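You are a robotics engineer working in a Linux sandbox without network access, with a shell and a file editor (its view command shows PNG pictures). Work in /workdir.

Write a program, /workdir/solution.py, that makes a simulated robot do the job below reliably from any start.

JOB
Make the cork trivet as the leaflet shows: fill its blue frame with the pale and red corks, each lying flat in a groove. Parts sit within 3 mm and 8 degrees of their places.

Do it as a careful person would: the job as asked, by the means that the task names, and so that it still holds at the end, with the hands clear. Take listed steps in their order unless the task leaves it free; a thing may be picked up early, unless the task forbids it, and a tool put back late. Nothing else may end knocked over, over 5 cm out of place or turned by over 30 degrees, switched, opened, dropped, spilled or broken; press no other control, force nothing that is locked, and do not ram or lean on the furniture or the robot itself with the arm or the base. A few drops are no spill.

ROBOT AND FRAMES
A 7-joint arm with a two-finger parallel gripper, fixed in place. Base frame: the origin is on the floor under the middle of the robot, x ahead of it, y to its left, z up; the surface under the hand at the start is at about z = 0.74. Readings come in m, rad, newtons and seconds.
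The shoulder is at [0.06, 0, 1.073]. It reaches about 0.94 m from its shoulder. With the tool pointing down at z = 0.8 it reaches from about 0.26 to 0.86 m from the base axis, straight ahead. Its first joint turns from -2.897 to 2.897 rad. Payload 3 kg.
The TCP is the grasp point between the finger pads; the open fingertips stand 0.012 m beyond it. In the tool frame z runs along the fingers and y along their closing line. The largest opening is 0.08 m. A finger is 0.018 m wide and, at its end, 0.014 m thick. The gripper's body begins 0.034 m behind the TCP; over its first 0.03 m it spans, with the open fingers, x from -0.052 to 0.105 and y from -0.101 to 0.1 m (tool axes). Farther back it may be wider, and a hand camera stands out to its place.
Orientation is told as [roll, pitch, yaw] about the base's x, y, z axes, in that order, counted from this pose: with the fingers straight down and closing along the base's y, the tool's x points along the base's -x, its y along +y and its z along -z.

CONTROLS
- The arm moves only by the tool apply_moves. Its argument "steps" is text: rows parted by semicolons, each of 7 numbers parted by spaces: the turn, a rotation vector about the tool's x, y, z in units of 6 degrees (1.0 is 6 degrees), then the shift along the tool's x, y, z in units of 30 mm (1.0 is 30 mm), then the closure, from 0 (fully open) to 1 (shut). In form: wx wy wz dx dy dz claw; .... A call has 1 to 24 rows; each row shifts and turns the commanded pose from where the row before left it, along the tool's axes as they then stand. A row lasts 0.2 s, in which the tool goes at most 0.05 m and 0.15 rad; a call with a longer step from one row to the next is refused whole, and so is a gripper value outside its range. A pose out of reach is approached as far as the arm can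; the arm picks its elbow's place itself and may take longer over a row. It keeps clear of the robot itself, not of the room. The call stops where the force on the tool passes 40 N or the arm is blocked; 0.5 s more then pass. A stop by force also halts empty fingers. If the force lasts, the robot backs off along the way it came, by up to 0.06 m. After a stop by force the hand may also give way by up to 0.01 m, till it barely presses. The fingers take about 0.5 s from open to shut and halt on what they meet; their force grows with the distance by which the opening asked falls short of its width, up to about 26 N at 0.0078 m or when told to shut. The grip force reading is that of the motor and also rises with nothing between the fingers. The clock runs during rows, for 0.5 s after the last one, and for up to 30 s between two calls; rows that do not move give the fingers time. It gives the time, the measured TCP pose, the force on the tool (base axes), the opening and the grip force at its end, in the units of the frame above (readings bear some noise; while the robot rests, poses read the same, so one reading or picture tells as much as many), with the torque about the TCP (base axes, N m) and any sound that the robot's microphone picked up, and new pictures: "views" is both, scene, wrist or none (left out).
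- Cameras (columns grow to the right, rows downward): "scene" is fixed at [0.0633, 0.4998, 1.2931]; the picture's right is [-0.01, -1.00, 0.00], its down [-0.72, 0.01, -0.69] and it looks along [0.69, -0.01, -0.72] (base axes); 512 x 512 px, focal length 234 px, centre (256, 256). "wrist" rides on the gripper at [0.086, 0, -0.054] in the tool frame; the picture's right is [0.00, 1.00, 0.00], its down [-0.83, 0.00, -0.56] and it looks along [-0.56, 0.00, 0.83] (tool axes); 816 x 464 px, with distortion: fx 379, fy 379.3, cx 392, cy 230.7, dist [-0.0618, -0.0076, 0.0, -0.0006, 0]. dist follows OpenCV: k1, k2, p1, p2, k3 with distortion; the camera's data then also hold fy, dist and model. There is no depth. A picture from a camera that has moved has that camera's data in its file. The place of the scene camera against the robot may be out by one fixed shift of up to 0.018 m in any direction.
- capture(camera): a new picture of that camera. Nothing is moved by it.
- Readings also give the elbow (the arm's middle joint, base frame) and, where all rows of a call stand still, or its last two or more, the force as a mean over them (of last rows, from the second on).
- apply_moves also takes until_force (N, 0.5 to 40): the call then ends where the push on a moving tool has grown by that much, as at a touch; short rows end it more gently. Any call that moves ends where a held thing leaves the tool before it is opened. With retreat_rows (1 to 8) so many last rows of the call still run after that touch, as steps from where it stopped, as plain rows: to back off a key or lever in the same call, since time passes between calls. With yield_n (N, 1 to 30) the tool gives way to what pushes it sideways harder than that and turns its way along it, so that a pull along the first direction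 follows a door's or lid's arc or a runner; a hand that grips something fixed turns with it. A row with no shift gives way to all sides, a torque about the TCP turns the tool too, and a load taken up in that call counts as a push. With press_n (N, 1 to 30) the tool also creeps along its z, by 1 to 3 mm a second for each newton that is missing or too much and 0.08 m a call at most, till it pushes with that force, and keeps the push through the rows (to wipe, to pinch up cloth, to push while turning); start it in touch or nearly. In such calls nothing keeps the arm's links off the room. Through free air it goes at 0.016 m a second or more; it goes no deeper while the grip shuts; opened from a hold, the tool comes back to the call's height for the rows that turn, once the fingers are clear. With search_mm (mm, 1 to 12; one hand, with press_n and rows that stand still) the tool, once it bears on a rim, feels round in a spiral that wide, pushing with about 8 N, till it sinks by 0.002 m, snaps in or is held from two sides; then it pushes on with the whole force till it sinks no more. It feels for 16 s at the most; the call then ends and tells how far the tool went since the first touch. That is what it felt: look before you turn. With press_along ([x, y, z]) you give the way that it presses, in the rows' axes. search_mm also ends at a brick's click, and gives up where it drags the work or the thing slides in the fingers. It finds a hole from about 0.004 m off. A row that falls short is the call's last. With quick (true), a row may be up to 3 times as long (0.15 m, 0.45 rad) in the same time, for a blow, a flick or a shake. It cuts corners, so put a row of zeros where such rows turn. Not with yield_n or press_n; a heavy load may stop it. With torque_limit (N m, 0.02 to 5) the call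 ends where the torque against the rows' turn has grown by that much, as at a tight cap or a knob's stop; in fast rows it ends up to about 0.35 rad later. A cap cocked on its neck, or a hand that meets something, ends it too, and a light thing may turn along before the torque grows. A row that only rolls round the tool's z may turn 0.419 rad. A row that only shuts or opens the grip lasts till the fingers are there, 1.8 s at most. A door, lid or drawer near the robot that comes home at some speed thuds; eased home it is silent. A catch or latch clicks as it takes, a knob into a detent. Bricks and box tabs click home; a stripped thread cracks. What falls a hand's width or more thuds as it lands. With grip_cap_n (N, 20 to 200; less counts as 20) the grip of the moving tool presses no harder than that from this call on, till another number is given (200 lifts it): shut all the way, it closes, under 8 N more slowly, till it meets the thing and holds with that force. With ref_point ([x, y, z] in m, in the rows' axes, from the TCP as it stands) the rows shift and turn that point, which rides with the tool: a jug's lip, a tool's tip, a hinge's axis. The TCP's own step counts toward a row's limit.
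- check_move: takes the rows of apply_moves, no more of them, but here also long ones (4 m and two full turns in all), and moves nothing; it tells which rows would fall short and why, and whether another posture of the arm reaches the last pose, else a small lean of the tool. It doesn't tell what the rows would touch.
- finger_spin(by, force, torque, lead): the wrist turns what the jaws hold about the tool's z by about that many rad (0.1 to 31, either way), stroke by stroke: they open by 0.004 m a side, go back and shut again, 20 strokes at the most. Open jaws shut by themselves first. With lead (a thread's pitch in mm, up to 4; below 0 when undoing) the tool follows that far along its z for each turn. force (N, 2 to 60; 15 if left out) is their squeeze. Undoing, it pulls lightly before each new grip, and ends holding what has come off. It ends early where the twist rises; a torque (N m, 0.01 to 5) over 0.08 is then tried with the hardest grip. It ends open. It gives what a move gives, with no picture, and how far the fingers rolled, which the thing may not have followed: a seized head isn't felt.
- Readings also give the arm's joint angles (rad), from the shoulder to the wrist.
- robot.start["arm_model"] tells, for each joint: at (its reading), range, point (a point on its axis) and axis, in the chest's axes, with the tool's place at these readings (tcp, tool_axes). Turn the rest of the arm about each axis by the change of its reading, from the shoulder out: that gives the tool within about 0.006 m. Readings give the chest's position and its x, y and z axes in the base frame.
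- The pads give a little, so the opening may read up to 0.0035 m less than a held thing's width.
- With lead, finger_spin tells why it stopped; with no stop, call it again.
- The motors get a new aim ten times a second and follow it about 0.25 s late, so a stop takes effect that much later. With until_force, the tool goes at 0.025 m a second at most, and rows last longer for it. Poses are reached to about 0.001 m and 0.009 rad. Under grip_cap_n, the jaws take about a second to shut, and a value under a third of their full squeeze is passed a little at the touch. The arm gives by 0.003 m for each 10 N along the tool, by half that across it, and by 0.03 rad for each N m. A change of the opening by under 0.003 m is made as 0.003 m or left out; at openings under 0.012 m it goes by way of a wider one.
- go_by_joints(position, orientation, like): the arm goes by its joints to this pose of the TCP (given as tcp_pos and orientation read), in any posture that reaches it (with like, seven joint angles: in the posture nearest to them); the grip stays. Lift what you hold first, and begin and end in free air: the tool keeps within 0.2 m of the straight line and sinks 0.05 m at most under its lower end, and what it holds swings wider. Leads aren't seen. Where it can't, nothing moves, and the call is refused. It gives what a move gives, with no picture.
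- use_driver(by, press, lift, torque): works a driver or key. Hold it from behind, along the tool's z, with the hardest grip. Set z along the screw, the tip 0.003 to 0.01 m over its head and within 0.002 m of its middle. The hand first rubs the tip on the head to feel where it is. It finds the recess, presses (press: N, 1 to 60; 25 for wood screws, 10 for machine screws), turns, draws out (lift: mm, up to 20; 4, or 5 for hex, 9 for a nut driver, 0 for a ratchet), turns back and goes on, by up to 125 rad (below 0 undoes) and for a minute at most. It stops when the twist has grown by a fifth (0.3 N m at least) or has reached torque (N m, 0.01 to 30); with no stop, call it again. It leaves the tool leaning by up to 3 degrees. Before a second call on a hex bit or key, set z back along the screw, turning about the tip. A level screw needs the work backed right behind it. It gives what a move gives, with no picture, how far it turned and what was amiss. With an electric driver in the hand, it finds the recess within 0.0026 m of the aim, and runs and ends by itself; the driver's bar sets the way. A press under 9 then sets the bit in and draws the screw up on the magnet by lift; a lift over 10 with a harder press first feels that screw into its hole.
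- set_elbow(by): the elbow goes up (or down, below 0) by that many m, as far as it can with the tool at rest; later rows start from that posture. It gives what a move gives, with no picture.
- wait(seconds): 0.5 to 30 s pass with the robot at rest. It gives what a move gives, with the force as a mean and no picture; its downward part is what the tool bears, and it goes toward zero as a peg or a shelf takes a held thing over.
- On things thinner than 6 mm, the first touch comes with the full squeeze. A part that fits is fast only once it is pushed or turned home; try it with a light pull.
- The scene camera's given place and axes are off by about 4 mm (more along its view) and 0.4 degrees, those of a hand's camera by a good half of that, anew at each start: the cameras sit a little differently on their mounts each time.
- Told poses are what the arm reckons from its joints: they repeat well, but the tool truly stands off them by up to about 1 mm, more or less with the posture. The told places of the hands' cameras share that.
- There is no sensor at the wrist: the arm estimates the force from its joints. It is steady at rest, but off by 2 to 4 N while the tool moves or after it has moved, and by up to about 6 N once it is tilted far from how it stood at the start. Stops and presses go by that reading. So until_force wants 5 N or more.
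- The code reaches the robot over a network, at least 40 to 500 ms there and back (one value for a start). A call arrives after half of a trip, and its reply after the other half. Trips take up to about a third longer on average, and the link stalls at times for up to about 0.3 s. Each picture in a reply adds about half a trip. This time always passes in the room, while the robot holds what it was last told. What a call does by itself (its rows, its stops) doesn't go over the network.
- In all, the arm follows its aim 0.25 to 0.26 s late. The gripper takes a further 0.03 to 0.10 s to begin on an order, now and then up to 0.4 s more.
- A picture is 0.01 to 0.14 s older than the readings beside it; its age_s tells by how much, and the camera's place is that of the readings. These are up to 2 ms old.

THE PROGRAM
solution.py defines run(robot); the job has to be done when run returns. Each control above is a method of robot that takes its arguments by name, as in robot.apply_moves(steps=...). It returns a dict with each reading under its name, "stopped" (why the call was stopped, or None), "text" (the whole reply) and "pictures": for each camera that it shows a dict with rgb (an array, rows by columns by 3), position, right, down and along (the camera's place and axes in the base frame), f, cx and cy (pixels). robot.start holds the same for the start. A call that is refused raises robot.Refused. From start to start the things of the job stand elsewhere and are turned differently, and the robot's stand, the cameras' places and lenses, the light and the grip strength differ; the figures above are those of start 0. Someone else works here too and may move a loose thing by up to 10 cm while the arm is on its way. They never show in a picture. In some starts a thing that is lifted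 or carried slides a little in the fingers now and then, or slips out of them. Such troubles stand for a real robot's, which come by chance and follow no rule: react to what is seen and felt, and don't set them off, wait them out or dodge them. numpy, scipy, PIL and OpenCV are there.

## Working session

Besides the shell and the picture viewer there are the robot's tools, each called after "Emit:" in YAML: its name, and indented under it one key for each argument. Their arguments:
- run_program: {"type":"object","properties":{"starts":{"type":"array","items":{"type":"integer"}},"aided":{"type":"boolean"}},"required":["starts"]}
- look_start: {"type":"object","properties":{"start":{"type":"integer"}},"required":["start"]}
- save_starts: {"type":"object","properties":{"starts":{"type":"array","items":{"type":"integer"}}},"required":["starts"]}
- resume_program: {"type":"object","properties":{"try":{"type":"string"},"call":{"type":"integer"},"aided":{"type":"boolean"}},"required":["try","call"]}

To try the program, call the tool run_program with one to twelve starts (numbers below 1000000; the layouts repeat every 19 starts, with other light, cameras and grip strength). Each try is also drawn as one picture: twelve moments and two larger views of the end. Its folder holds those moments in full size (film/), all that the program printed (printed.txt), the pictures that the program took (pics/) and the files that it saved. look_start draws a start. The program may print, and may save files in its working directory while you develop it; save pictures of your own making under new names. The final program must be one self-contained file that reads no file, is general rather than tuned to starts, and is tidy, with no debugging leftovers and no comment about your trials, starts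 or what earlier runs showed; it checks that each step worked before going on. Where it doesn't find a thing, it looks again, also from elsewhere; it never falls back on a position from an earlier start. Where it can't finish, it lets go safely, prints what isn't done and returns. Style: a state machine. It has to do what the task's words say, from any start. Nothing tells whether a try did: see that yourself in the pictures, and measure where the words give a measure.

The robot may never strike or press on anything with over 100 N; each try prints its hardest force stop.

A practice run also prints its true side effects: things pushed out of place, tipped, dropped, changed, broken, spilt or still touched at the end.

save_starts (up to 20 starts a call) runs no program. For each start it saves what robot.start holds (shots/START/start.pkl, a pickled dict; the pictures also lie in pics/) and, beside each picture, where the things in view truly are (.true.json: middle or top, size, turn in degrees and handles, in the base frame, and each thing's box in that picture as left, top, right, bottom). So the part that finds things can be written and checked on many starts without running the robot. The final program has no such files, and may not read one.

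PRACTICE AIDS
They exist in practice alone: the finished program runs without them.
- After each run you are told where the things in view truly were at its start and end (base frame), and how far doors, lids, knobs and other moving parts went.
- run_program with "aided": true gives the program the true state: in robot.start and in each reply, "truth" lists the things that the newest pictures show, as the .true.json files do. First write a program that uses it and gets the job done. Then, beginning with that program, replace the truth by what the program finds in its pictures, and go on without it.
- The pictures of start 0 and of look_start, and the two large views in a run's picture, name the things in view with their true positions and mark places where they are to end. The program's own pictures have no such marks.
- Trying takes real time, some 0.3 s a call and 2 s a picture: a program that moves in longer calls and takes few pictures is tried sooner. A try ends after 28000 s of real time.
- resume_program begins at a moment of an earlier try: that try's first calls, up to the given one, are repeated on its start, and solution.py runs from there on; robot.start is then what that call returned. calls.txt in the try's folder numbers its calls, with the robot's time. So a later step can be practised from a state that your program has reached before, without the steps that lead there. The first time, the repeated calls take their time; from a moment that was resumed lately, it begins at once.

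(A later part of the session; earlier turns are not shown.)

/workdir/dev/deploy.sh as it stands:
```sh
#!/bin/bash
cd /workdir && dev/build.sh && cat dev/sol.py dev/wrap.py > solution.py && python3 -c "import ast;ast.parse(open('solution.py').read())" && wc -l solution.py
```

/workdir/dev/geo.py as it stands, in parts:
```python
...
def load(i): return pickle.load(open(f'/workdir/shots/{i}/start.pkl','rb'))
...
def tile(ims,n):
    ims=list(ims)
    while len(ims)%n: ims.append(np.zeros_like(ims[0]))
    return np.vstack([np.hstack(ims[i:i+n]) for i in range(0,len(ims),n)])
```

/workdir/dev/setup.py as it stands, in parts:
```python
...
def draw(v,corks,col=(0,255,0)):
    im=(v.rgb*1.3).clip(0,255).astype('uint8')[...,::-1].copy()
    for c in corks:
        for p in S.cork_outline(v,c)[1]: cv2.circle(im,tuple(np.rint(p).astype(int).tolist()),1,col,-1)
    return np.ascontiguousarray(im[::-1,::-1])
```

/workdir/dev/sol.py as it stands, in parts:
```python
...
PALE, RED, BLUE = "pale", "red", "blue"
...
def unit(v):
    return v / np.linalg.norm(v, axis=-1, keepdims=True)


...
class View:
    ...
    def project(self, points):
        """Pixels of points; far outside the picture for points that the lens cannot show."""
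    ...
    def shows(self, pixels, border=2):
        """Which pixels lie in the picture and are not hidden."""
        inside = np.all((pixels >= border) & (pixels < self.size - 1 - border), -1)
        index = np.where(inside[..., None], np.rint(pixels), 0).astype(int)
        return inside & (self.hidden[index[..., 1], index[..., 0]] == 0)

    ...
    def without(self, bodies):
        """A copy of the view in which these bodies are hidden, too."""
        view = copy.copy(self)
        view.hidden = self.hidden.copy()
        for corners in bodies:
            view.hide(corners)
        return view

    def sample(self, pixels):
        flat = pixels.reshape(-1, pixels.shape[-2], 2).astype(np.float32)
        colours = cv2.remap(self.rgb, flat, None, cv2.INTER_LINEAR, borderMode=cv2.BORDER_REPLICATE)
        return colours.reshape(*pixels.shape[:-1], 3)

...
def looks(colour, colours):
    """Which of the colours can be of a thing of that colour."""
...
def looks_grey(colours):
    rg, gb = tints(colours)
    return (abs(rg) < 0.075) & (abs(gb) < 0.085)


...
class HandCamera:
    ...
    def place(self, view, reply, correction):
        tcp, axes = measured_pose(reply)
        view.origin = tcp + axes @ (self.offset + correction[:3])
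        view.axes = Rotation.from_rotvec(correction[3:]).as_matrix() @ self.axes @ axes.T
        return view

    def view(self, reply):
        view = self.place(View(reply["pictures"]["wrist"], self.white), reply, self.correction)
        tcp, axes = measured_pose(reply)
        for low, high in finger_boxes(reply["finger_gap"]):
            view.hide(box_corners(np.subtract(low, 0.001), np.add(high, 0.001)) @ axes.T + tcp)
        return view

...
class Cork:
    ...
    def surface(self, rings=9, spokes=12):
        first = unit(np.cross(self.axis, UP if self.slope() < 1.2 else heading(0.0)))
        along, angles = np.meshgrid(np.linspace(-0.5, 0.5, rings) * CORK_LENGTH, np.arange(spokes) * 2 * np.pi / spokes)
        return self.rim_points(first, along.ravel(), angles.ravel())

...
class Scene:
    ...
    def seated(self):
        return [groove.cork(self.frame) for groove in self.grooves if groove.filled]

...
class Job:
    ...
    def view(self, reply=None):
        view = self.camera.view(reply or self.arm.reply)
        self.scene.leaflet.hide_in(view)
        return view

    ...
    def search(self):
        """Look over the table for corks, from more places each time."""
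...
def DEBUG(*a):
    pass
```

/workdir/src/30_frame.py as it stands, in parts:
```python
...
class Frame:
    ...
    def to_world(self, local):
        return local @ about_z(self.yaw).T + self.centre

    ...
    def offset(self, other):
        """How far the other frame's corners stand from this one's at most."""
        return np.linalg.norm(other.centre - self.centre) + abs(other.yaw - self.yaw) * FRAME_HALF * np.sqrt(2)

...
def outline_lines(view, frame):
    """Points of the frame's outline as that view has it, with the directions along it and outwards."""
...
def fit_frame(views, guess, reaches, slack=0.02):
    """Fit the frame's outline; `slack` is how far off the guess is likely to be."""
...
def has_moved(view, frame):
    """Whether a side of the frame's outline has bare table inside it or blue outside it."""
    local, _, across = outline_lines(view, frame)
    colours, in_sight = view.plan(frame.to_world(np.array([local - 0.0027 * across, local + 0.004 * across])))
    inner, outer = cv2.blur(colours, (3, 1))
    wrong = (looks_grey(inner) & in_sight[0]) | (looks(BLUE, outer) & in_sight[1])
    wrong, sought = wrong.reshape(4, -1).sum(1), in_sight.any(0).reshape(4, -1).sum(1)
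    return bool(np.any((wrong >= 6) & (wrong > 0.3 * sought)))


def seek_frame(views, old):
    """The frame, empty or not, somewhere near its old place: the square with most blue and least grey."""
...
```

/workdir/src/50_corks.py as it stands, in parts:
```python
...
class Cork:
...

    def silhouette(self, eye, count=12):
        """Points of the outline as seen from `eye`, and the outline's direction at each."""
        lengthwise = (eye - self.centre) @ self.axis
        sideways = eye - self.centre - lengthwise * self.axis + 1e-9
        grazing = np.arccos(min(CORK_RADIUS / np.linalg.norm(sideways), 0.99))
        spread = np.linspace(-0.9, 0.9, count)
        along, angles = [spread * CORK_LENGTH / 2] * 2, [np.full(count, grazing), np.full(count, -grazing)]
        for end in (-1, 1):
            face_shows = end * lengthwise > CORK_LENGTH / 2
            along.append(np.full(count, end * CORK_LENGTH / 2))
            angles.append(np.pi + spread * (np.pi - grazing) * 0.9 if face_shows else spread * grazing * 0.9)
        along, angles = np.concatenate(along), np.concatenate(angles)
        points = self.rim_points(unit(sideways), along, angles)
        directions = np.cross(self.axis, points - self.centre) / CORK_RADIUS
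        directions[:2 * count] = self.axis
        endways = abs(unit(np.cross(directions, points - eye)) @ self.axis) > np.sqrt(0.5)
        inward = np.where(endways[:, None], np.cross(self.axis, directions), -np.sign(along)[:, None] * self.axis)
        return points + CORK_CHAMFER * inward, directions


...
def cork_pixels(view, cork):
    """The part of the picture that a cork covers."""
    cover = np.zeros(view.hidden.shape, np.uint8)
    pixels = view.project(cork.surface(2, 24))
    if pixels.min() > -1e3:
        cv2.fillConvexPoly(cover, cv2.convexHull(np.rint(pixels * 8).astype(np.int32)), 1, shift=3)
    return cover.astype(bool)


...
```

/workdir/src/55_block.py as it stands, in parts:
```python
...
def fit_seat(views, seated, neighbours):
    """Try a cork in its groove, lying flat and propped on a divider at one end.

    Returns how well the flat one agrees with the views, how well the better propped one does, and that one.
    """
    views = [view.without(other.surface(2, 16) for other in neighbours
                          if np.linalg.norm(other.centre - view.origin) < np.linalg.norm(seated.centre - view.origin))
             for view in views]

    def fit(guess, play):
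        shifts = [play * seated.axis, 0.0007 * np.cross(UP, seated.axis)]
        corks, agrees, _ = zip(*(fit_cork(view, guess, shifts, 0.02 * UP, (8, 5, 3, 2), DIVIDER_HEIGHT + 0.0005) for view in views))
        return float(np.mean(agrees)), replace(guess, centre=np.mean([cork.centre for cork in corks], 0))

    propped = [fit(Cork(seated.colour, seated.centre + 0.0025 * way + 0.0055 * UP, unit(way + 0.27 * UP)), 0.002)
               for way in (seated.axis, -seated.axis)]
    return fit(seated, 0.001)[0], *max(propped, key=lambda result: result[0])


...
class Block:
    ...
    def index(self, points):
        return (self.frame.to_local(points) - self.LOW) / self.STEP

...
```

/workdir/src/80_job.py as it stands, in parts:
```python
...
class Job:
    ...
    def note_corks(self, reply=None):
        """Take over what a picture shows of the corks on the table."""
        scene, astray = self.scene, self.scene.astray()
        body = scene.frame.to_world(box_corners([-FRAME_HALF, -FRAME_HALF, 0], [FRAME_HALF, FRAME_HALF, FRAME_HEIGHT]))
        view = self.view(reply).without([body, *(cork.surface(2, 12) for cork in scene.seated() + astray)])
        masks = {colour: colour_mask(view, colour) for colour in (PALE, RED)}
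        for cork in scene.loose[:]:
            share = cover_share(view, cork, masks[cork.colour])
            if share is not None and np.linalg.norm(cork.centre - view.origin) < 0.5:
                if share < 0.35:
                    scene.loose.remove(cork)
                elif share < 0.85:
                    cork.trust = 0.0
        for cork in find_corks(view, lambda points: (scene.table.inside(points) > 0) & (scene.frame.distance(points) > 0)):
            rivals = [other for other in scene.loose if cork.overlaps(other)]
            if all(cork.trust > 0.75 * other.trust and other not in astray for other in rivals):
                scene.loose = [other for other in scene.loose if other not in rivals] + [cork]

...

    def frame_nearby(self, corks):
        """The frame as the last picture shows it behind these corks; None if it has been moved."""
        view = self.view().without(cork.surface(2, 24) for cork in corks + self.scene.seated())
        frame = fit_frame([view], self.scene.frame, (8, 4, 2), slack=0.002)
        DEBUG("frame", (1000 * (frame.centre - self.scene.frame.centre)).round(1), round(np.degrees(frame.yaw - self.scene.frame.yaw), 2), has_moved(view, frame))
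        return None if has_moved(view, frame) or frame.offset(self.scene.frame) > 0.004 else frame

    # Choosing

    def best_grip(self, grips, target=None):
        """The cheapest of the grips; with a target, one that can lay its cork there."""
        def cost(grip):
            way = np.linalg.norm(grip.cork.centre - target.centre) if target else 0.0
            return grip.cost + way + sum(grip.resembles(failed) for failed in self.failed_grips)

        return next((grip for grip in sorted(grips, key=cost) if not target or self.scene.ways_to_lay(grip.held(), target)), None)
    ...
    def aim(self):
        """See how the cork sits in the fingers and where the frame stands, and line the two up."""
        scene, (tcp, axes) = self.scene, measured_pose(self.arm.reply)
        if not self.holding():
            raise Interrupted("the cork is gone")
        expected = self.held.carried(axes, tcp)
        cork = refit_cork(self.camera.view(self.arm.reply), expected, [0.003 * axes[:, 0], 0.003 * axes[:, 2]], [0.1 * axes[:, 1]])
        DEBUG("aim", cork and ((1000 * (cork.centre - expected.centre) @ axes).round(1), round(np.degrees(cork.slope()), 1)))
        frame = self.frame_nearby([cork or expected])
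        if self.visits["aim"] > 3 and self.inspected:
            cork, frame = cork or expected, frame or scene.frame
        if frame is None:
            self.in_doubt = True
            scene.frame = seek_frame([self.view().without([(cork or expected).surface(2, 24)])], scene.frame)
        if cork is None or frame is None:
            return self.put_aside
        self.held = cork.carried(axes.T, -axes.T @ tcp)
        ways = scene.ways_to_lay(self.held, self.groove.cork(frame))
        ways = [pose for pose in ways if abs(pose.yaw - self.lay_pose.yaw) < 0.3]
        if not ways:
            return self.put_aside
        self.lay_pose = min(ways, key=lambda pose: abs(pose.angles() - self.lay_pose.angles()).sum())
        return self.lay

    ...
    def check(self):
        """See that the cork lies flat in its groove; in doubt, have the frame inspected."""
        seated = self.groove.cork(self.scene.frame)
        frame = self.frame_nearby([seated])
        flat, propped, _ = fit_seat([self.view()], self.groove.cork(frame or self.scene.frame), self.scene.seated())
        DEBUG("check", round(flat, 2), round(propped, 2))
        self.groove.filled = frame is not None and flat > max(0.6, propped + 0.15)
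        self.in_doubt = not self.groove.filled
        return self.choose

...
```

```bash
            pose = pose.shifted(UP * max(0.003 - scene.finger_room(pose, opening, things[:0]), 0))
            above = pose.shifted(UP * (max(height, CARRY_HEIGHT) - rest))
            if (all(scene.allows(p, 0.015) and scene.finger_room(p, opening, things) > 0.0025 for p in (pose, pose.backed(HOVER)))
                    and scene.route(now, above)):
                self.travel(above, look=False)
                arm.move([pose], feel=True)
                self.in_doubt |= measured_pose(arm.reply)[0][2] > pose.position[2] + 0.007
                arm.set_opening(opening)
                scene.loose.append(self.held.carried(pose.axes(), pose.position))
                scene.loose[-1] = lying_cork(self.held.colour, spot, yaw_of(scene.loose[-1].axis))
                self.go([pose.backed(HOVER)], look=True)
                self.note_corks()
                return self.choose
        raise Stuck("there is no free spot for the cork in hand")

    def shove(self):
        """Push a cork a little way with the shut fingertips."""
        start, end = self.stroke
        self.arm.set_opening(0.0)
        self.travel(start.backed(0.04), look=False)
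        self.in_doubt = True
        self.go([start], feel=True)
        self.arm.move([end], feel=True)
        self.go([self.arm.pose().backed(HOVER)], look=True)
        self.note_corks()
        return self.choose

    def recover(self):
        """After a stop or a lost cork: get the hand clear and empty, and have the frame looked at."""
        arm, self.in_doubt = self.arm, True
        if self.holding():
            arm.move([arm.pose().shifted(UP * 0.015)], step=0.015)
        if self.holding():
            return self.put_aside
        if arm.pose().position[2] < TABLE_Z + 0.1:
            arm.move([arm.pose().backed(0.04)])
        arm.set_opening(FULL_OPENING)
        self.note_corks(arm.look())
        return self.choose

    def inspect(self):
        """Look at the frame from three sides, and take over where it stands and what lies in and on it."""
        scene = self.scene
        turns = (-1.2, 0.0, 1.2) if self.arm.pose().yaw < scene.table.yaw else (1.2, 0.0, -1.2)
        shots = list(self.shots_from(self.viewpoint(scene.frame.centre, scene.table.yaw + turn, 0.20, 0.13) for turn in turns))
        if len(shots) < 3:
            shots += self.shots_from(self.viewpoint(scene.frame.centre, scene.table.yaw + turn, 0.25, 0.19) for turn in (-0.7, 0.7))
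        if not shots:
            raise Interrupted("no clear way")
        views = [self.view(shot) for shot in shots]
        frame = seek_frame(views, scene.frame)
        DEBUG("inspect", len(shots), (1000 * (frame.centre - scene.frame.centre)).round(1), round(np.degrees(frame.yaw - scene.frame.yaw), 2), [has_moved(view, frame) for view in views])
        offset, scene.frame = frame.offset(scene.frame), frame
        if (offset > 0.03 or any(has_moved(view, frame) for view in views)) and self.visits["inspect"] % 3:
            return self.inspect
        scene.loose = [cork for cork in scene.loose if frame.distance(cork.centre) > 0.025]
        self.note_grooves(views)
        for shot in shots:
            self.note_corks(shot)
        scene.loose = [cork for cork in scene.loose if frame.distance(cork.centre) > 0.025 or scene.is_propped(cork)]
        self.note_strays(views)
        self.in_doubt, self.inspected = False, True
        return self.choose

    def finish(self):
        self.travel(self.viewpoint(self.scene.frame.centre, self.scene.table.yaw, 0.32, 0.2), look=False)
        return None


def run(robot):
    Job(robot).run()
EOF
python3 - <<'EOF'
def sub(path, old, new):
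    s=open(path).read()
    assert s.count(old)==1,(path,old[:60],s.count(old))
    open(path,'w').write(s.replace(old,new))
p='/workdir/src/70_plan.py'
sub(p,'''    def small_things(''','''    def is_propped(self, cork):
        """Whether a cork lies askew in an open groove of its colour."""
        seats = (groove.cork(self.frame) for groove in self.grooves if groove.colour == cork.colour and not groove.filled)
        return cork.slope() > 0.08 and any(np.linalg.norm(cork.centre - seat.centre) < 0.012 and abs(cork.axis @ seat.axis) > 0.93
                                           for seat in seats)

    def small_things(''')
sub(p,'def free_spots(self, colour, near):','def free_spots(self, near):')
sub(p,'return [lying_cork(colour, spots[k], self.table.yaw) for k in np.argsort(costs)[:40] if free[k] > 0.03]','return [spots[k] for k in np.argsort(costs)[:60] if free[k] > 0.03]')
sub('/workdir/src/80_job.py','''                scene.loose.append(self.held.carried(pose.axes(), pose.position))
                scene.loose[-1] = lying_cork(self.held.colour, spot, yaw_of(scene.loose[-1].axis))
''','''                scene.loose.append(lying_cork(self.held.colour, spot, yaw_of(pose.axes() @ self.held.axis)))
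''')
EOF
cat > dev/build.sh <<'EOF'
#!/bin/bash
# dev/sol.py keeps the DEBUG lines, dev/final.py has none
cd /workdir && cat src/[0-9]*.py > dev/sol.py && grep -v '^ *DEBUG(' dev/sol.py | sed 's/except Interrupted as trouble:/except Interrupted:/' > dev/final.py && printf '\n\ndef DEBUG(*a):\n    pass\n' >> dev/sol.py
EOF
sed -i 's/    global print/    global print, DEBUG/; s/    print = lambda \*a: lines/    DEBUG = print = lambda *a: lines/' dev/wrap.py
dev/deploy.sh && python3 -m pyflakes dev/final.py 2>&1 | head; cd dev
cat > t_mv.py <<'EOF'
from setup import *
import re,time
np.set_printoptions(suppress=True,linewidth=150)
rng=np.random.default_rng(0);H=[]
for run in ('008_start8','008_start4','008_start5'):
    L,j=setup(run);sc=j.scene;lines=open(rundir(run)+'/trace.txt').read().split('\n');F=sc.frame
    ev=[(int(m.group(1)),m.group(2)) for l in lines if (m:=re.match(r'\[(\d+)\] (aim|lay)',l))]
    k=0;out=[];mv=[];off=[]
    for i,kind in ev:
        if kind=='lay': i+=2
        r=unpack(L[i][2]);j.arm.reply=r;tcp,ax=S.measured_pose(r);g=sc.grooves[k];sc.frame=F
        if kind=='aim':
            side=r['finger_gap']<.03
            c=S.Cork(g.colour,np.array([0,0,.009 if side else .017]),np.array([1.,0,0] if side else [0,1.,0])).carried(ax,tcp)
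            t=min(tcorks(r),key=lambda t:np.linalg.norm(c.centre-t['centre']))
            f=S.refit_cork(j.camera.view(r),c,[.003*ax[:,0],.003*ax[:,2]],[.1*ax[:,1]])
            if f is None: print('none',i)
            elif np.linalg.norm(c.centre-t['centre'])<.01 and abs(ax[2,2])>.999:
                c2=S.replace(c,centre=c.centre+ax@[rng.uniform(-.008,.008),0,rng.uniform(-.006,.002)],axis=S.Rotation.from_rotvec(ax[:,1]*rng.uniform(-.3,.3)).apply(c.axis))
                f2=S.refit_cork(j.camera.view(r),c2,[.003*ax[:,0],.003*ax[:,2]],[.1*ax[:,1]]) or c2
                H.append([side,*((f.centre-t['centre'])@ax*1e3)[[0,2]],np.degrees(f.slope()),*((f2.centre-t['centre'])@ax*1e3)[[0,2]],np.degrees(f2.slope())])
        else: c=g.cork(F)
        f=j.frame_nearby([c]);off.append(99 if f is None else f.offset(F)*1e3)
        if kind=='aim':
          for q in range(3):
            d=S.heading(rng.uniform(0,7))*rng.uniform(.004,.1);sc.frame=F.shifted([d[0],d[1],rng.normal(0,.05)])
            if j.frame_nearby([c]) is not None: mv.append((i,(d@ax*1e3).round()[:2]))
        else: g.filled=True;k+=1
    print(run,np.sort(off)[-5:].round(1),'missed',mv)
H=np.array(H,float)
for s in (0,1): X=H[H[:,0]==s,1:];print(s,len(X),X.mean(0).round(2),X.std(0).round(2),abs(X).max(0).round(1))
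EOF
time python3 t_mv.py
```

```text
1806 solution.py
python3.13: No module named pyflakes
008_start8 [ 1.8  1.8  1.8  2.  99. ] missed [(114, array([-82., -35.])), (168, array([ 96., -18.])), (168, array([-45., -39.]))]
008_start4 [1.3 1.4 1.5 1.6 1.8] missed [(104, array([94.,  9.])), (150, array([-60., -59.])), (159, array([31., 69.])), (168, array([98., 14.])), (168, array([-29.,  67.]))]
008_start5 [ 1.2  1.7  1.8 99.  99. ] missed [(96, array([-76.,  18.])), (150, array([ 31., -70.]))]
0 38 [ 0.28 -0.56  0.12  0.45 -0.71  0.12] [0.61 0.53 0.09 1.08 1.01 0.09] [1.5 1.8 0.3 5.5 4.1 0.3]
1 6 [-0.38 -0.09  0.6  -0.5  -0.15  2.11] [0.78 0.66 0.5  0.49 0.54 2.9 ] [1.3 1.1 1.4 1.5 0.9 8.5]
real	0m10.773s
user	0m10.371s
sys	0m0.472s
```

```bash
cd /workdir && python3 - <<'EOF'
def sub(path, old, new):
    s=open(path).read()
    assert s.count(old)==1,(path,old[:60],s.count(old))
    open(path,'w').write(s.replace(old,new))
sub('src/30_frame.py','''    return bool(np.any((wrong >= 6) & (wrong > 0.3 * sought)))''','''    rim = (looks(BLUE, inner) & ~looks(BLUE, outer))[in_sight.all(0)]
    return bool(np.any((wrong >= 6) & (wrong > 0.3 * sought)) or rim.sum() < 0.45 * len(rim))''')
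sub('src/30_frame.py','''"""Whether a side of the frame's outline has bare table inside it or blue outside it."""''','''"""Whether a side of the frame's outline has bare table inside it or blue outside it, or most of it is no blue rim."""''')
s=open('dev/t_mv.py').read()
s=s.replace("        if kind=='aim':\n          for q","""        if f is None:
            v=j.view().without(x.surface(2,24) for x in [c]+sc.seated());f=S.fit_frame([v],F,(8,4,2),.002);print(i,kind,f.offset(F),S.has_moved(v,f))
            im=draw(v,[])[::-1,::-1].copy();local,_,across=S.outline_lines(v,f)
            for d in (-.0027,.004):
                P=v.project(f.to_world(local+d*across));ok=v.shows(P);col=v.sample(P[None])[0];b=S.looks_grey(col) if d<0 else S.looks(S.BLUE,col)
                for p,o,bb in zip(P,ok,b):
                    if o: cv2.circle(im,tuple(np.rint(p).astype(int).tolist()),2,(0,0,255) if bb else (0,255,0),-1)
            ims.append(im[::-1,::-1].copy())
        if kind=='aim':
          for q""").replace("H=[]","H=[];ims=[]")+"if ims: cv2.imwrite('/workdir/my/a.png',tile(ims[:4],2))\n"
open('dev/t_mv.py','w').write(s)
EOF
dev/build.sh; cd dev; python3 t_mv.py
```

```text
60 aim 0.001129492101598167 True
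008_start8 [ 1.8  1.8  1.8  2.  99. ] missed []
008_start4 [1.3 1.4 1.5 1.6 1.8] missed []
141 aim 0.0008197554537485603 True
171 lay 0.0007487533438330746 True
008_start5 [ 1.2  1.7  1.8 99.  99. ] missed []
0 38 [ 0.28 -0.56  0.12  0.45 -0.71  0.12] [0.61 0.53 0.09 1.08 1.01 0.09] [1.5 1.8 0.3 5.5 4.1 0.3]
1 6 [-0.38 -0.09  0.6  -0.5  -0.15  2.11] [0.78 0.66 0.5  0.49 0.54 2.9 ] [1.3 1.1 1.4 1.5 0.9 8.5]
```

View /workdir/my/a.png

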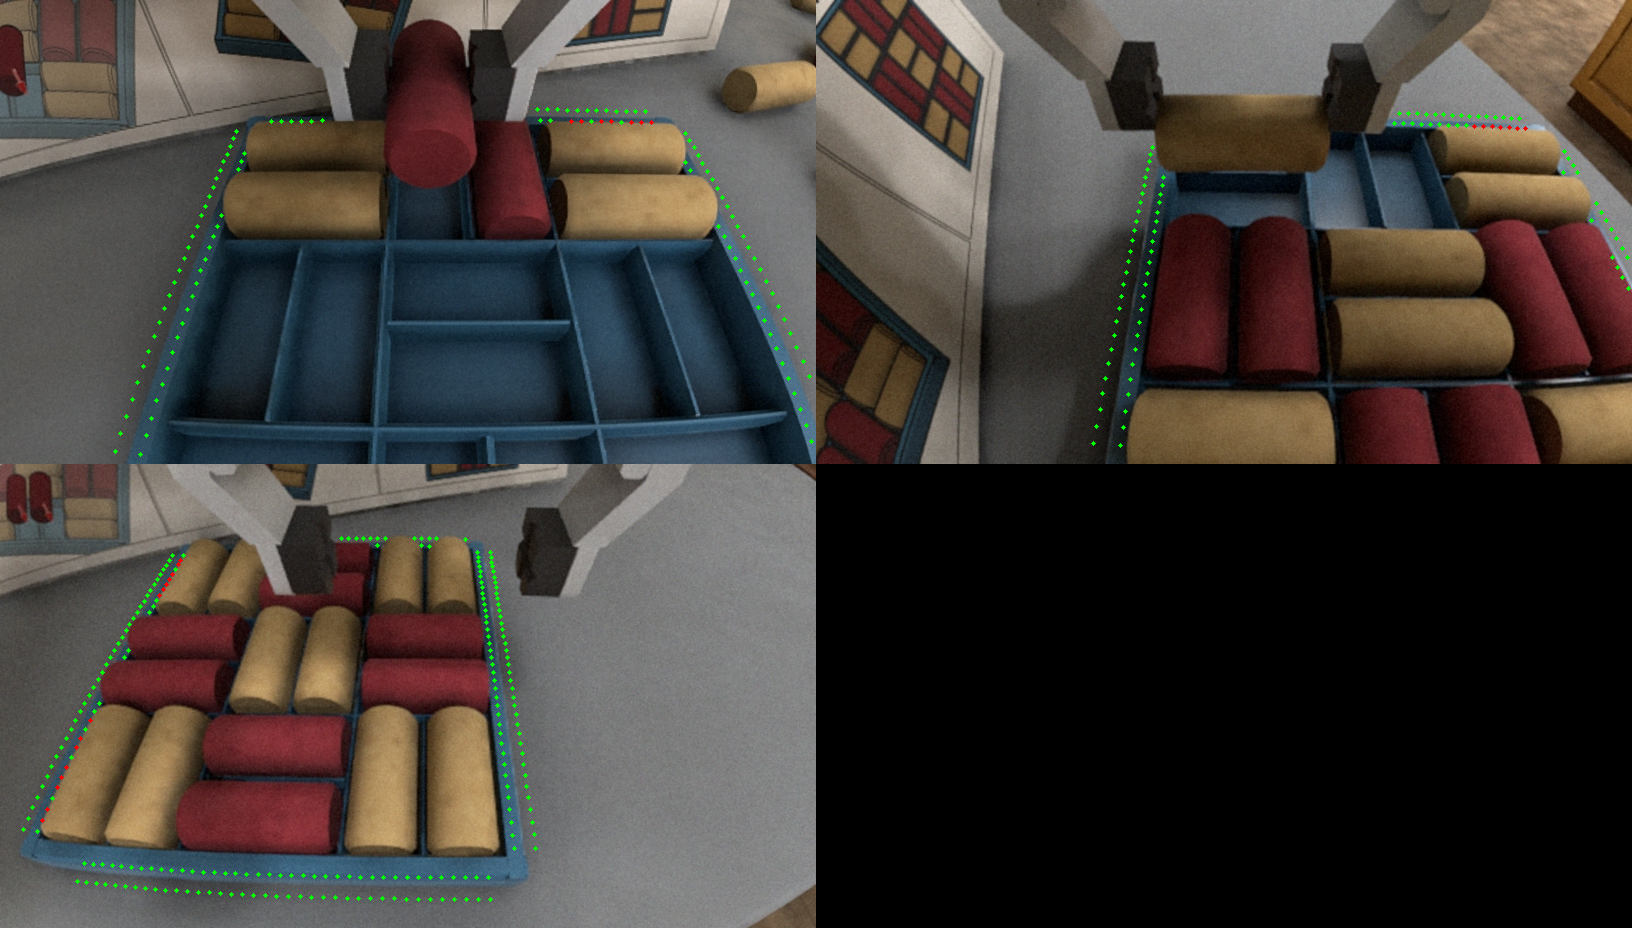

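```bash
cd /workdir && cat > dev/ed.py <<'EOF'
def sub(path, old, new, n=1):
    path='/workdir/src/'+path if '/' not in path else path
    s=open(path).read()
    assert s.count(old)==n,(path,old[:60],s.count(old))
    open(path,'w').write(s.replace(old,new))
def between(path,a,b,new):
    path='/workdir/src/'+path if '/' not in path else path
    s=open(path).read();i=s.index(a);k=s.index(b,i) if b else len(s)
    open(path,'w').write(s[:i]+new+s[k:])
EOF
cd dev && python3 - <<'EOF'
from ed import *
sub('50_corks.py','''    def silhouette(''','''    def hull(self, margin=0.0):
        """The rims of its ends, set out by a margin."""
        rims = self.surface(2, 24) - self.centre
        ends = np.outer(rims @ self.axis, self.axis)
        return self.centre + rims + margin * (unit(ends) + unit(rims - ends))

    def silhouette(''')
sub('50_corks.py','view.project(cork.surface(2, 24))','view.project(cork.hull())')
sub('55_block.py','other.surface(2, 16)','other.hull()')
sub('80_job.py','cork.surface(2, 12)','cork.hull()')
between('80_job.py','    def frame_nearby','    # Choosing','''    def frame_behind(self, cork):
        """The frame as the last picture shows it behind a cork, and whether that is at its known place."""
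        known, view = self.scene.frame, self.view().without([cork.hull(0.001)])
        bare = view.without(other.hull(0.001) for other in self.scene.seated())
        frame = fit_frame([bare], known, (8, 4, 2), slack=0.002)
        DEBUG("frame", (1000 * (frame.centre - known.centre)).round(1), round(np.degrees(frame.yaw - known.yaw), 2), has_moved(bare, frame))
        if has_moved(bare, frame):
            frame = seek_frame([view], known)
        return frame, frame.offset(known) < 0.004

''')
sub('80_job.py','''        frame = self.frame_nearby([cork or expected])
        if self.visits["aim"] > 3 and self.inspected:
            cork, frame = cork or expected, frame or scene.frame
        if frame is None:
            self.in_doubt = True
            scene.frame = seek_frame([self.view().without([(cork or expected).surface(2, 24)])], scene.frame)
        if cork is None or frame is None:
            return self.put_aside
''','''        frame, in_place = self.frame_behind(cork or expected)
        if self.visits["aim"] > 3 and self.inspected:
            cork, frame = cork or expected, frame if in_place else scene.frame
        elif cork is None or not in_place:
            scene.frame, self.in_doubt = frame, True
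            return self.put_aside
''')
sub('80_job.py','''        seated = self.groove.cork(self.scene.frame)
        frame = self.frame_nearby([seated])
        flat, propped, _ = fit_seat([self.view()], self.groove.cork(frame or self.scene.frame), self.scene.seated())
''','''        frame, in_place = self.frame_behind(self.groove.cork(self.scene.frame))
        flat, propped, _ = fit_seat([self.view()], self.groove.cork(frame), self.scene.seated())
''')
sub('80_job.py','self.groove.filled = frame is not None and flat','self.groove.filled = in_place and flat')
sub('80_job.py',''', [has_moved(view, frame) for view in views])
        offset, scene.frame = frame.offset(scene.frame), frame
        if (offset > 0.03 or any(has_moved(view, frame) for view in views)) and self.visits["inspect"] % 3:
''',''')
        offset, scene.frame = frame.offset(scene.frame), frame
        if offset > 0.01 and self.visits["inspect"] % 4:
''')
s=open('t_mv.py').read()
s=s.replace("f=j.frame_nearby([c]);","f,ok=j.frame_behind(c);f=f if ok else None;").replace("j.frame_nearby([c]) is not None","j.frame_behind(c)[1]").replace('range(3)','range(1)')
open('t_mv.py','w').write(s)
EOF
./deploy.sh; time python3 t_mv.py
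```

```text
1813 solution.py
008_start8 [1.7 1.8 1.8 1.8 1.9] missed []
008_start4 [1.3 1.4 1.5 1.6 1.8] missed []
008_start5 [1.1 1.2 1.2 1.6 1.8] missed []
0 38 [ 0.28 -0.56  0.12  0.18 -0.4   0.12] [0.61 0.53 0.09 1.03 1.25 0.09] [1.5 1.8 0.3 4.4 6.3 0.3]
1 6 [-0.38 -0.09  0.6  -0.15 -0.34  1.39] [0.78 0.66 0.5  1.25 1.06 0.83] [1.3 1.1 1.4 2.  1.7 2.7]
real	0m14.294s
user	0m14.207s
sys	0m0.279s
```

Emit:
run_program:
  starts: [6,10,12]
  aided: true

```text
start 6: the program ran to its end; ended at 617 s after 236 calls; force stops 0; side effects: none; picture: runs/010_start6/film.png
truly, at the start (base frame, m): trivet frame middle [0.564, 0.412, 0.75], turned 52.0 degrees; pale cork middle [0.72, 0.329, 0.751], turned 57.0 degrees; pale cork middle [0.625, 0.268, 0.751], turned 79.0 degrees; pale cork middle [0.49, 0.667, 0.751], turned -90.0 degrees; pale cork middle [0.705, 0.204, 0.751], turned -109.0 degrees; pale cork middle [0.504, 0.549, 0.751], turned -141.0 degrees; pale cork middle [0.591, 0.231, 0.751], turned 39.0 degrees; pale cork middle [0.881, 0.278, 0.751], turned 9.0 degrees; pale cork middle [0.76, 0.097, 0.751], turned -148.0 degrees; pale cork middle [0.795, 0.165, 0.751], turned 24.0 degrees; pale cork middle [0.423, 0.649, 0.751], turned -126.0 degrees; red cork middle [0.388, 0.599, 0.751], turned 98.0 degrees; red cork middle [0.397, 0.501, 0.751], turned -166.0 degrees; red cork middle [0.683, 0.295, 0.751], turned 65.0 degrees; red cork middle [0.464, 0.513, 0.751], turned 29.0 degrees; red cork middle [0.473, 0.776, 0.751], turned 21.0 degrees
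truly, at the end (base frame, m): trivet frame middle [0.564, 0.412, 0.75], turned 52.0 degrees; pale cork middle [0.563, 0.347, 0.758], turned -179.0 degrees; pale cork middle [0.647, 0.413, 0.758], turned -179.0 degrees; pale cork middle [0.502, 0.394, 0.758], turned -38.0 degrees; pale cork middle [0.626, 0.429, 0.758], turned 142.0 degrees; pale cork middle [0.574, 0.404, 0.758], turned -179.0 degrees; pale cork middle [0.583, 0.331, 0.758], turned -179.0 degrees; pale cork middle [0.91, 0.305, 0.751], turned 113.0 degrees; pale cork middle [0.545, 0.492, 0.758], turned -179.0 degrees; pale cork middle [0.565, 0.476, 0.758], turned -179.0 degrees; pale cork middle [0.555, 0.42, 0.758], turned -37.0 degrees; red cork middle [0.525, 0.361, 0.758], turned 52.0 degrees; red cork middle [0.588, 0.442, 0.758], turned -178.0 degrees; red cork middle [0.597, 0.369, 0.758], turned -178.0 degrees; red cork middle [0.613, 0.39, 0.758], turned -178.0 degrees; red cork middle [0.531, 0.454, 0.758], turned 52.0 degrees
[236] Not done: a pale cork of step 6. | calls 236 cpu 74

start 10: the program ran to its end; ended at 434 s after 186 calls; force stops 0; side effects: none; picture: runs/010_start10/film.png
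truly, at the start (base frame, m): trivet frame middle [0.554, 0.352, 0.75], turned 117.0 degrees; pale cork middle [0.736, 0.279, 0.751], turned 62.0 degrees; pale cork middle [0.607, 0.197, 0.751], turned 51.0 degrees; pale cork middle [0.425, 0.566, 0.751], turned -119.0 degrees; pale cork middle [0.671, 0.104, 0.751], turned -124.0 degrees; pale cork middle [0.485, 0.507, 0.751], turned -122.0 degrees; pale cork middle [0.737, 0.189, 0.751], turned 50.0 degrees; pale cork middle [0.893, 0.278, 0.751], turned 33.0 degrees; pale cork middle [0.73, 0.03, 0.751], turned -120.0 degrees; pale cork middle [0.761, 0.115, 0.751], turned 27.0 degrees; pale cork middle [0.372, 0.524, 0.751], turned -140.0 degrees; red cork middle [0.433, 0.661, 0.751], turned 41.0 degrees; red cork middle [0.389, 0.432, 0.751], turned -139.0 degrees; red cork middle [0.658, 0.238, 0.751], turned 50.0 degrees; red cork middle [0.452, 0.458, 0.751], turned 29.0 degrees; red cork middle [0.323, 0.615, 0.751], turned 46.0 degrees
truly, at the end (base frame, m): trivet frame middle [0.554, 0.352, 0.75], turned 117.0 degrees; pale cork middle [0.544, 0.288, 0.758], turned -153.0 degrees; pale cork middle [0.636, 0.335, 0.758], turned -116.0 degrees; pale cork middle [0.565, 0.415, 0.758], turned -153.0 degrees; pale cork middle [0.497, 0.38, 0.758], turned 27.0 degrees; pale cork middle [0.588, 0.427, 0.758], turned -116.0 degrees; pale cork middle [0.613, 0.323, 0.758], turned 27.0 degrees; pale cork middle [0.893, 0.278, 0.751], turned 33.0 degrees; pale cork middle [0.474, 0.369, 0.758], turned 27.0 degrees; pale cork middle [0.543, 0.345, 0.758], turned -116.0 degrees; pale cork middle [0.566, 0.357, 0.758], turned -116.0 degrees; red cork middle [0.503, 0.34, 0.758], turned -63.0 degrees; red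 cork middle [0.536, 0.387, 0.758], turned 117.0 degrees; red cork middle [0.606, 0.363, 0.758], turned -115.0 degrees; red cork middle [0.594, 0.386, 0.758], turned -63.0 degrees; red cork middle [0.572, 0.318, 0.758], turned -115.0 degrees
[186] Not done: a pale cork of step 6. | calls 186 cpu 40

start 12: the program ran to its end; ended at 623 s after 244 calls; force stops 0; side effects: none; picture: runs/010_start12/film.png
truly, at the start (base frame, m): trivet frame middle [0.549, 0.406, 0.75], turned -136.0 degrees; pale cork middle [0.711, 0.351, 0.751], turned 33.0 degrees; pale cork middle [0.63, 0.272, 0.751], turned 63.0 degrees; pale cork middle [0.511, 0.714, 0.751], turned -83.0 degrees; pale cork middle [0.672, 0.187, 0.751], turned -144.0 degrees; pale cork middle [0.483, 0.582, 0.751], turned -124.0 degrees; pale cork middle [0.701, 0.233, 0.751], turned 64.0 degrees; pale cork middle [0.894, 0.28, 0.751], turned 14.0 degrees; pale cork middle [0.761, 0.105, 0.751], turned -165.0 degrees; pale cork middle [0.838, 0.202, 0.751], turned 5.0 degrees; pale cork middle [0.372, 0.57, 0.751], turned -147.0 degrees; red cork middle [0.411, 0.627, 0.751], turned 89.0 degrees; red cork middle [0.399, 0.477, 0.751], turned -168.0 degrees; red cork middle [0.666, 0.32, 0.751], turned 47.0 degrees; red cork middle [0.462, 0.52, 0.751], turned 23.0 degrees; red cork middle [0.386, 0.696, 0.751], turned 59.0 degrees
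truly, at the end (base frame, m): trivet frame middle [0.549, 0.406, 0.75], turned -136.0 degrees; pale cork middle [0.558, 0.397, 0.758], turned 133.0 degrees; pale cork middle [0.485, 0.398, 0.758], turned -4.0 degrees; pale cork middle [0.613, 0.413, 0.758], turned -12.0 degrees; pale cork middle [0.56, 0.469, 0.758], turned -46.0 degrees; pale cork middle [0.539, 0.342, 0.758], turned 134.0 degrees; pale cork middle [0.543, 0.488, 0.758], turned -46.0 degrees; pale cork middle [0.894, 0.28, 0.751], turned 14.0 degrees; pale cork middle [0.54, 0.415, 0.758], turned -47.0 degrees; pale cork middle [0.557, 0.324, 0.758], turned 133.0 degrees; pale cork middle [0.467, 0.417, 0.758], turned -3.0 degrees; red cork middle [0.578, 0.433, 0.758], turned 43.0 degrees; red cork middle [0.504, 0.435, 0.758], turned 44.0 degrees; red cork middle [0.521, 0.38, 0.758], turned 44.0 degrees; red cork middle [0.523, 0.452, 0.758], turned 44.0 degrees; red cork middle [0.594, 0.378, 0.758], turned -13.0 degrees
[244] Not done: a pale cork of step 6. | calls 244 cpu 67
```

```bash
cd /workdir && cat > dev/odd.sh <<'EOF'
#!/bin/bash
# unusual lines of a trace
for d in /workdir/runs/$1*; do echo "== $(basename $d)"; python3 - $d <<'PY'
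import sys,re
L=open(sys.argv[1]+'/trace.txt').read().split('\n');out=[];g=[]
for l in L:
    if re.search(r'state (choose|approach|grasp|carry|aim|lay|check|find_frame|find_leaflet|measure|finish)$',l): continue
    if m:=re.search(r'\] groove (\d+) (\w+) ([\d.]+) ([\d.]+) (\w+)',l):
        f,p=float(m[3]),float(m[4])
        if not ((m[2]=='True' and f>.7 and f>p+.15 and m[5]=='False') or (m[2]=='False' and max(f,p)<.45 and m[5]=='True')): out.append(l)
        continue
    if m:=re.search(r'\] check ([\d.]+) ([\d.]+)',l):
        if float(m[1])>max(.6,float(m[2])+.15): continue
    if re.search(r'\] frame .*False$|\] gap 0.0(46|20)|\] lay \d None|\] stray \w+ False 0.0',l): continue
    if m:=re.search(r'\] grip (ends|sides).*moved \[(.*)\]',l):
        if max(abs(float(x)) for x in m[2].split())<3: continue
    if m:=re.search(r'\] aim \(array\(\[(.*)\]\), (?:np.float64\()?([\d.]+)',l):
        if max(abs(float(x)) for x in m[1].split(','))<2 and float(m[2])<3: continue
    out.append(re.sub(r'stopped in row \d+: the force on the tool changed.*got','TOUCH',l).replace('np.float64','')[:170])
print('\n'.join(out).strip())
PY
done
EOF
chmod +x dev/odd.sh; dev/odd.sh 010
```

```text
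== 010_start10
[2] spots [(0.009)]
[8] calibration 0.3218287763391069
[8] corks Counter({'pale': 10, 'red': 8})
[23] aim (array([-3. ,  0. ,  0.5]), (0.1))
[123] lay 6 TOUCH 0.8 [-0.5 -0.1  0.9]
[140] aim (array([ 2.1, -0. , -2. ]), (0.1))
[141] lay 6 TOUCH 0.8 [-1.  -0.4  1.2]
[143] state search
[146] state inspect
[149] inspect 3 [-0.2 -0.1  0. ] 0.02
[149] stray pale False 0.29 (array([0.5097, 0.1869, 0.7661]), 60)
[149] state search
[155] state inspect
[158] inspect 3 [-0.2  0.   0. ] 0.09
[158] stray pale False 0.27 (array([0.5093, 0.1867, 0.7641]), 59)
[158] state search
[182] state inspect
[185] inspect 3 [-0.1  0.3  0. ] 0.0
[185] stray pale False 0.25 (array([0.5081, 0.1865, 0.7637]), 58)
[186] Not done: a pale cork of step 6.
== 010_start12
[2] spots [(0.008)]
[8] calibration 0.242132845842253
[8] corks Counter({'pale': 10, 'red': 8})
[30] gap 0.021
[39] gap 0.021
[44] check 0.83 0.79
[44] state inspect
[47] inspect 3 [-0.2  0.3  0. ] 0.02
[47] groove 0 True 0.82 0.7 False
[47] groove 3 False 1.0 0.66 False
[47] stray pale False 0.4 (array([0.4436, 0.329 , 0.7728]), 14)
[47] stray pale False 0.16 (array([0.5354, 0.2353, 0.7681]), 5)
[66] GONE [0.4436 0.329  0.7728]
[76] grip ends pale [0.7113 0.3516 0.751 ] [34.  0. 12.] moved [-4.3 -0.   0. ] 6.6 12.5
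[141] grip skew pale [0.5107 0.7144 0.751 ] [186.  -0. -39.] moved [-0.3 -1.3  0. ] 6.8 2.5
[144] gap 0.0213
[145] state put_aside
[154] gap 0.021
[159] state search
[162] state inspect
[165] inspect 3 [-0.2 -0.1  0. ] -0.03
[165] groove 12 True 0.83 0.76 False
[165] groove 13 True 0.83 0.68 False
[165] stray pale False 0.39 (array([0.4434, 0.3289, 0.7715]), 6)
[165] stray pale False 0.16 (array([0.5301, 0.2397, 0.7661]), 3)
[169] gap 0.0
[169] INTERRUPTED the fingers missed the cork
[169] state recover
[172] state inspect
[175] inspect 3 [0.2 0.  0. ] -0.08
[175] groove 12 True 0.82 0.71 False
[175] groove 13 True 0.85 0.7 False
[175] stray pale False 0.17 (array([0.5309, 0.2396, 0.7677]), 7)
[179] gap 0.0
[179] INTERRUPTED the fingers missed the cork
[179] state recover
[182] state inspect
[185] inspect 3 [ 0. -0.  0.] 0.12
[185] groove 12 True 0.81 0.7 False
[185] stray pale False 0.12 (array([0.5321, 0.238 , 0.7639]), 13)
[186] GONE [0.4434 0.3289 0.7715]
[186] state search
[192] state inspect
[195] inspect 3 [0. 0. 0.] -0.0
[195] groove 12 True 0.84 0.71 False
[195] stray pale False 0.38 (array([0.4425, 0.3301, 0.7717]), 1)
[195] stray pale False 0.13 (array([0.5309, 0.2394, 0.7648]), 10)
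[199] gap 0.0
[199] INTERRUPTED the fingers missed the cork
[199] state recover
[202] state inspect
[205] inspect 3 [ 0.1 -0.1  0. ] -0.03
[205] groove 12 True 0.84 0.75 False
[205] stray pale False 0.16 (array([0.5314, 0.2387, 0.7672]), 1)
[209] gap 0.0
[209] INTERRUPTED the fingers missed the cork
[209] state recover
[212] state inspect
[215] inspect 3 [-0.2 -0.2  0. ] 0.02
[215] groove 12 True 0.83 0.73 False
[215] stray pale False 0.17 (array([0.532 , 0.2384, 0.768 ]), 2)
[216] GONE [0.4425 0.3301 0.7717]
[216] state search
[240] state inspect
[243] inspect 3 [-0.   0.4  0. ] 0.02
[243] stray pale False 0.35 (array([0.4433, 0.3292, 0.7709]), 3)
[243] stray pale False 0.16 (array([0.532 , 0.2381, 0.7665]), 7)
[244] Not done: a pale cork of step 6.
== 010_start6
[2] spots [(0.01)]
[8] calibration 0.3149528785355926
[8] corks Counter({'pale': 10, 'red': 8})
[17] check 0.69 0.62
[17] state inspect
[20] inspect 3 [ 0.2 -0.1  0. ] 0.01
[20] groove 0 False 1.0 0.59 False
[20] stray pale False 0.37 (array([0.4381, 0.346 , 0.7865]), 2)
[20] stray pale False 0.18 (array([0.3989, 0.3797, 0.7817]), 22)
[24] gap 0.021
[29] check 0.69 0.81
[29] state inspect
[32] inspect 3 [-0.4  0.2  0. ] -0.0
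[32] groove 1 False 1.0 0.64 False
[32] stray pale False 0.19 (array([0.3993, 0.3788, 0.7843]), 26)
[42] GONE [0.4381 0.346  0.7865]
[49] lay 2 TOUCH 0.8 [ 0.2  0.6 -0.4]
[76] lay 4 TOUCH 0.8 [-0.5  0.8  0.2]
[133] check 0.75 0.79
[133] state inspect
[136] inspect 3 [ 0.1 -0.1  0. ] 0.01
[136] groove 12 False 1.0 0.6 False
[136] stray pale False 0.35 (array([0.4384, 0.3443, 0.7886]), 3)
[136] stray pale False 0.19 (array([0.4007, 0.3779, 0.7825]), 23)
[137] GONE [0.4384 0.3443 0.7886]
[144] aim (array([-0.1, -0. , -1.2]), (3.5))
[147] check 0.69 0.77
[147] state inspect
[150] inspect 3 [-0.2 -0.   0. ] -0.04
[150] groove 13 False 1.0 0.69 False
[150] stray pale False 0.39 (array([0.4282, 0.3535, 0.7881]), 16)
[151] GONE [0.4282 0.3535 0.7881]
[152] grip skew pale [0.4902 0.6672 0.751 ] [-0. -0. 19.] moved [ 0.3 -0.2  0. ] 6.7 2.3
[155] gap 0.021
[156] state put_aside
[170] grip skew pale [0.8812 0.2775 0.751 ] [42. -1. 27.] moved [ 0.6 -0.7  0. ] 6.5 -0.1
[173] gap 0.0
[173] INTERRUPTED the fingers missed the cork
[173] state recover
[176] state inspect
[179] inspect 3 [ 0.3 -0.1  0. ] 0.06
[179] stray pale False 0.35 (array([0.4386, 0.3441, 0.7857]), 6)
[179] stray pale False 0.15 (array([0.3986, 0.3795, 0.7823]), 19)
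[180] GONE [0.4386 0.3441 0.7857]
[180] state search
[183] state inspect
[186] inspect 3 [-0.2  0.1  0. ] -0.04
[186] stray pale False 0.39 (array([0.4287, 0.3519, 0.7892]), 10)
[187] GONE [0.4287 0.3519 0.7892]
[187] state search
[193] state inspect
[196] inspect 3 [-0.1 -0.2  0. ] 0.0
[196] stray pale False 0.39 (array([0.4388, 0.345 , 0.7879]), 7)
[196] stray pale False 0.22 (array([0.3985, 0.3795, 0.7859]), 28)
[197] GONE [0.4388 0.345  0.7879]
[197] state search
[214] grip skew red [0.4726 0.776  0.751 ] [204.  -3. -46.] moved [-0.2 -0.5  0. ] 6.4 2.5
[218] state put_aside
[232] state inspect
[235] inspect 3 [ 0.1 -0.1  0. ] 0.01
[235] stray pale False 0.38 (array([0.4409, 0.3424, 0.7859]), 4)
[235] stray pale False 0.25 (array([0.4008, 0.3774, 0.7829]), 29)
[236] Not done: a pale cork of step 6.
```

```bash
cd /workdir && python3 dev/logs.py show 010_start6 "[4,170,175,198]" 2 2>&1 | tail -1; python3 dev/logs.py calls 010_start6 168 178; python3 - <<'EOF'
import json
for s in (6,10,12):
    T=json.load(open(f'/workdir/shots/{s}/pics/000_scene.true.json'))
    T=T if isinstance(T,list) else T.get('things',T)
    print([t['name'] for t in T if 'cork' not in t['name']])
EOF
```

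```text
KeyError: 'wrist'
168 410.5 2   [0.5019, 0.3933, 0.7752] [0.0, 0.0, -0.66] gap 0.052 0.0 [-0.7, 1.7, 1.6]  
169 411.8 3  P [0.5018, 0.3931, 0.8149] [0.0, 0.0, -0.66] gap 0.052 0.0 [0.0, 1.4, 0.0]  
170 419.1 16  P [0.8579, 0.2619, 0.8133] [-0.03, -0.48, 0.75] gap 0.0621 0.1 [0.1, 2.8, -0.3]  
171 420.6 2   [0.8635, 0.2654, 0.8004] [-0.03, -0.48, 0.75] gap 0.0621 0.2 [-0.6, 2.4, 0.1]  
172 423.3 10 F  [0.8776, 0.277, 0.7652] [-0.03, -0.48, 0.75] gap 0.0621 0.0 [-0.5, 2.6, 0.3]  
173 424.8 2   [0.8776, 0.2769, 0.7652] [-0.03, -0.48, 0.75] gap 0.0 28.3 [-0.5, 2.6, 0.3]  
174 426.1 3   [0.8635, 0.2656, 0.8006] [-0.03, -0.48, 0.75] gap 0.0 29.2 [-1.0, 1.7, -0.2]  
175 427.6 2   [0.8635, 0.2653, 0.8009] [-0.03, -0.48, 0.75] gap 0.08 0.1 [-0.9, 1.6, -0.9]  
176 428.5 1  P [0.8635, 0.2653, 0.8009] [-0.03, -0.48, 0.75] gap 0.08 0.1 [-0.8, 1.6, -0.9]  
177 432.4 14  P [0.5228, 0.4297, 0.8867] [0.0, 0.0, -0.41] gap 0.08 0.1 [-0.4, 0.4, -0.9]  
['trivet frame']
['trivet frame']
['trivet frame']
```

```bash
cd /workdir && python3 dev/logs.py show 010_start6 "[4,170,176,198]" 2 2>&1 | tail -1; cp my/a.png my/b.png; python3 dev/logs.py show 010_start10 "[4,144,150,151]" 2 2>&1 | tail -1
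```

```text
(no output)
```

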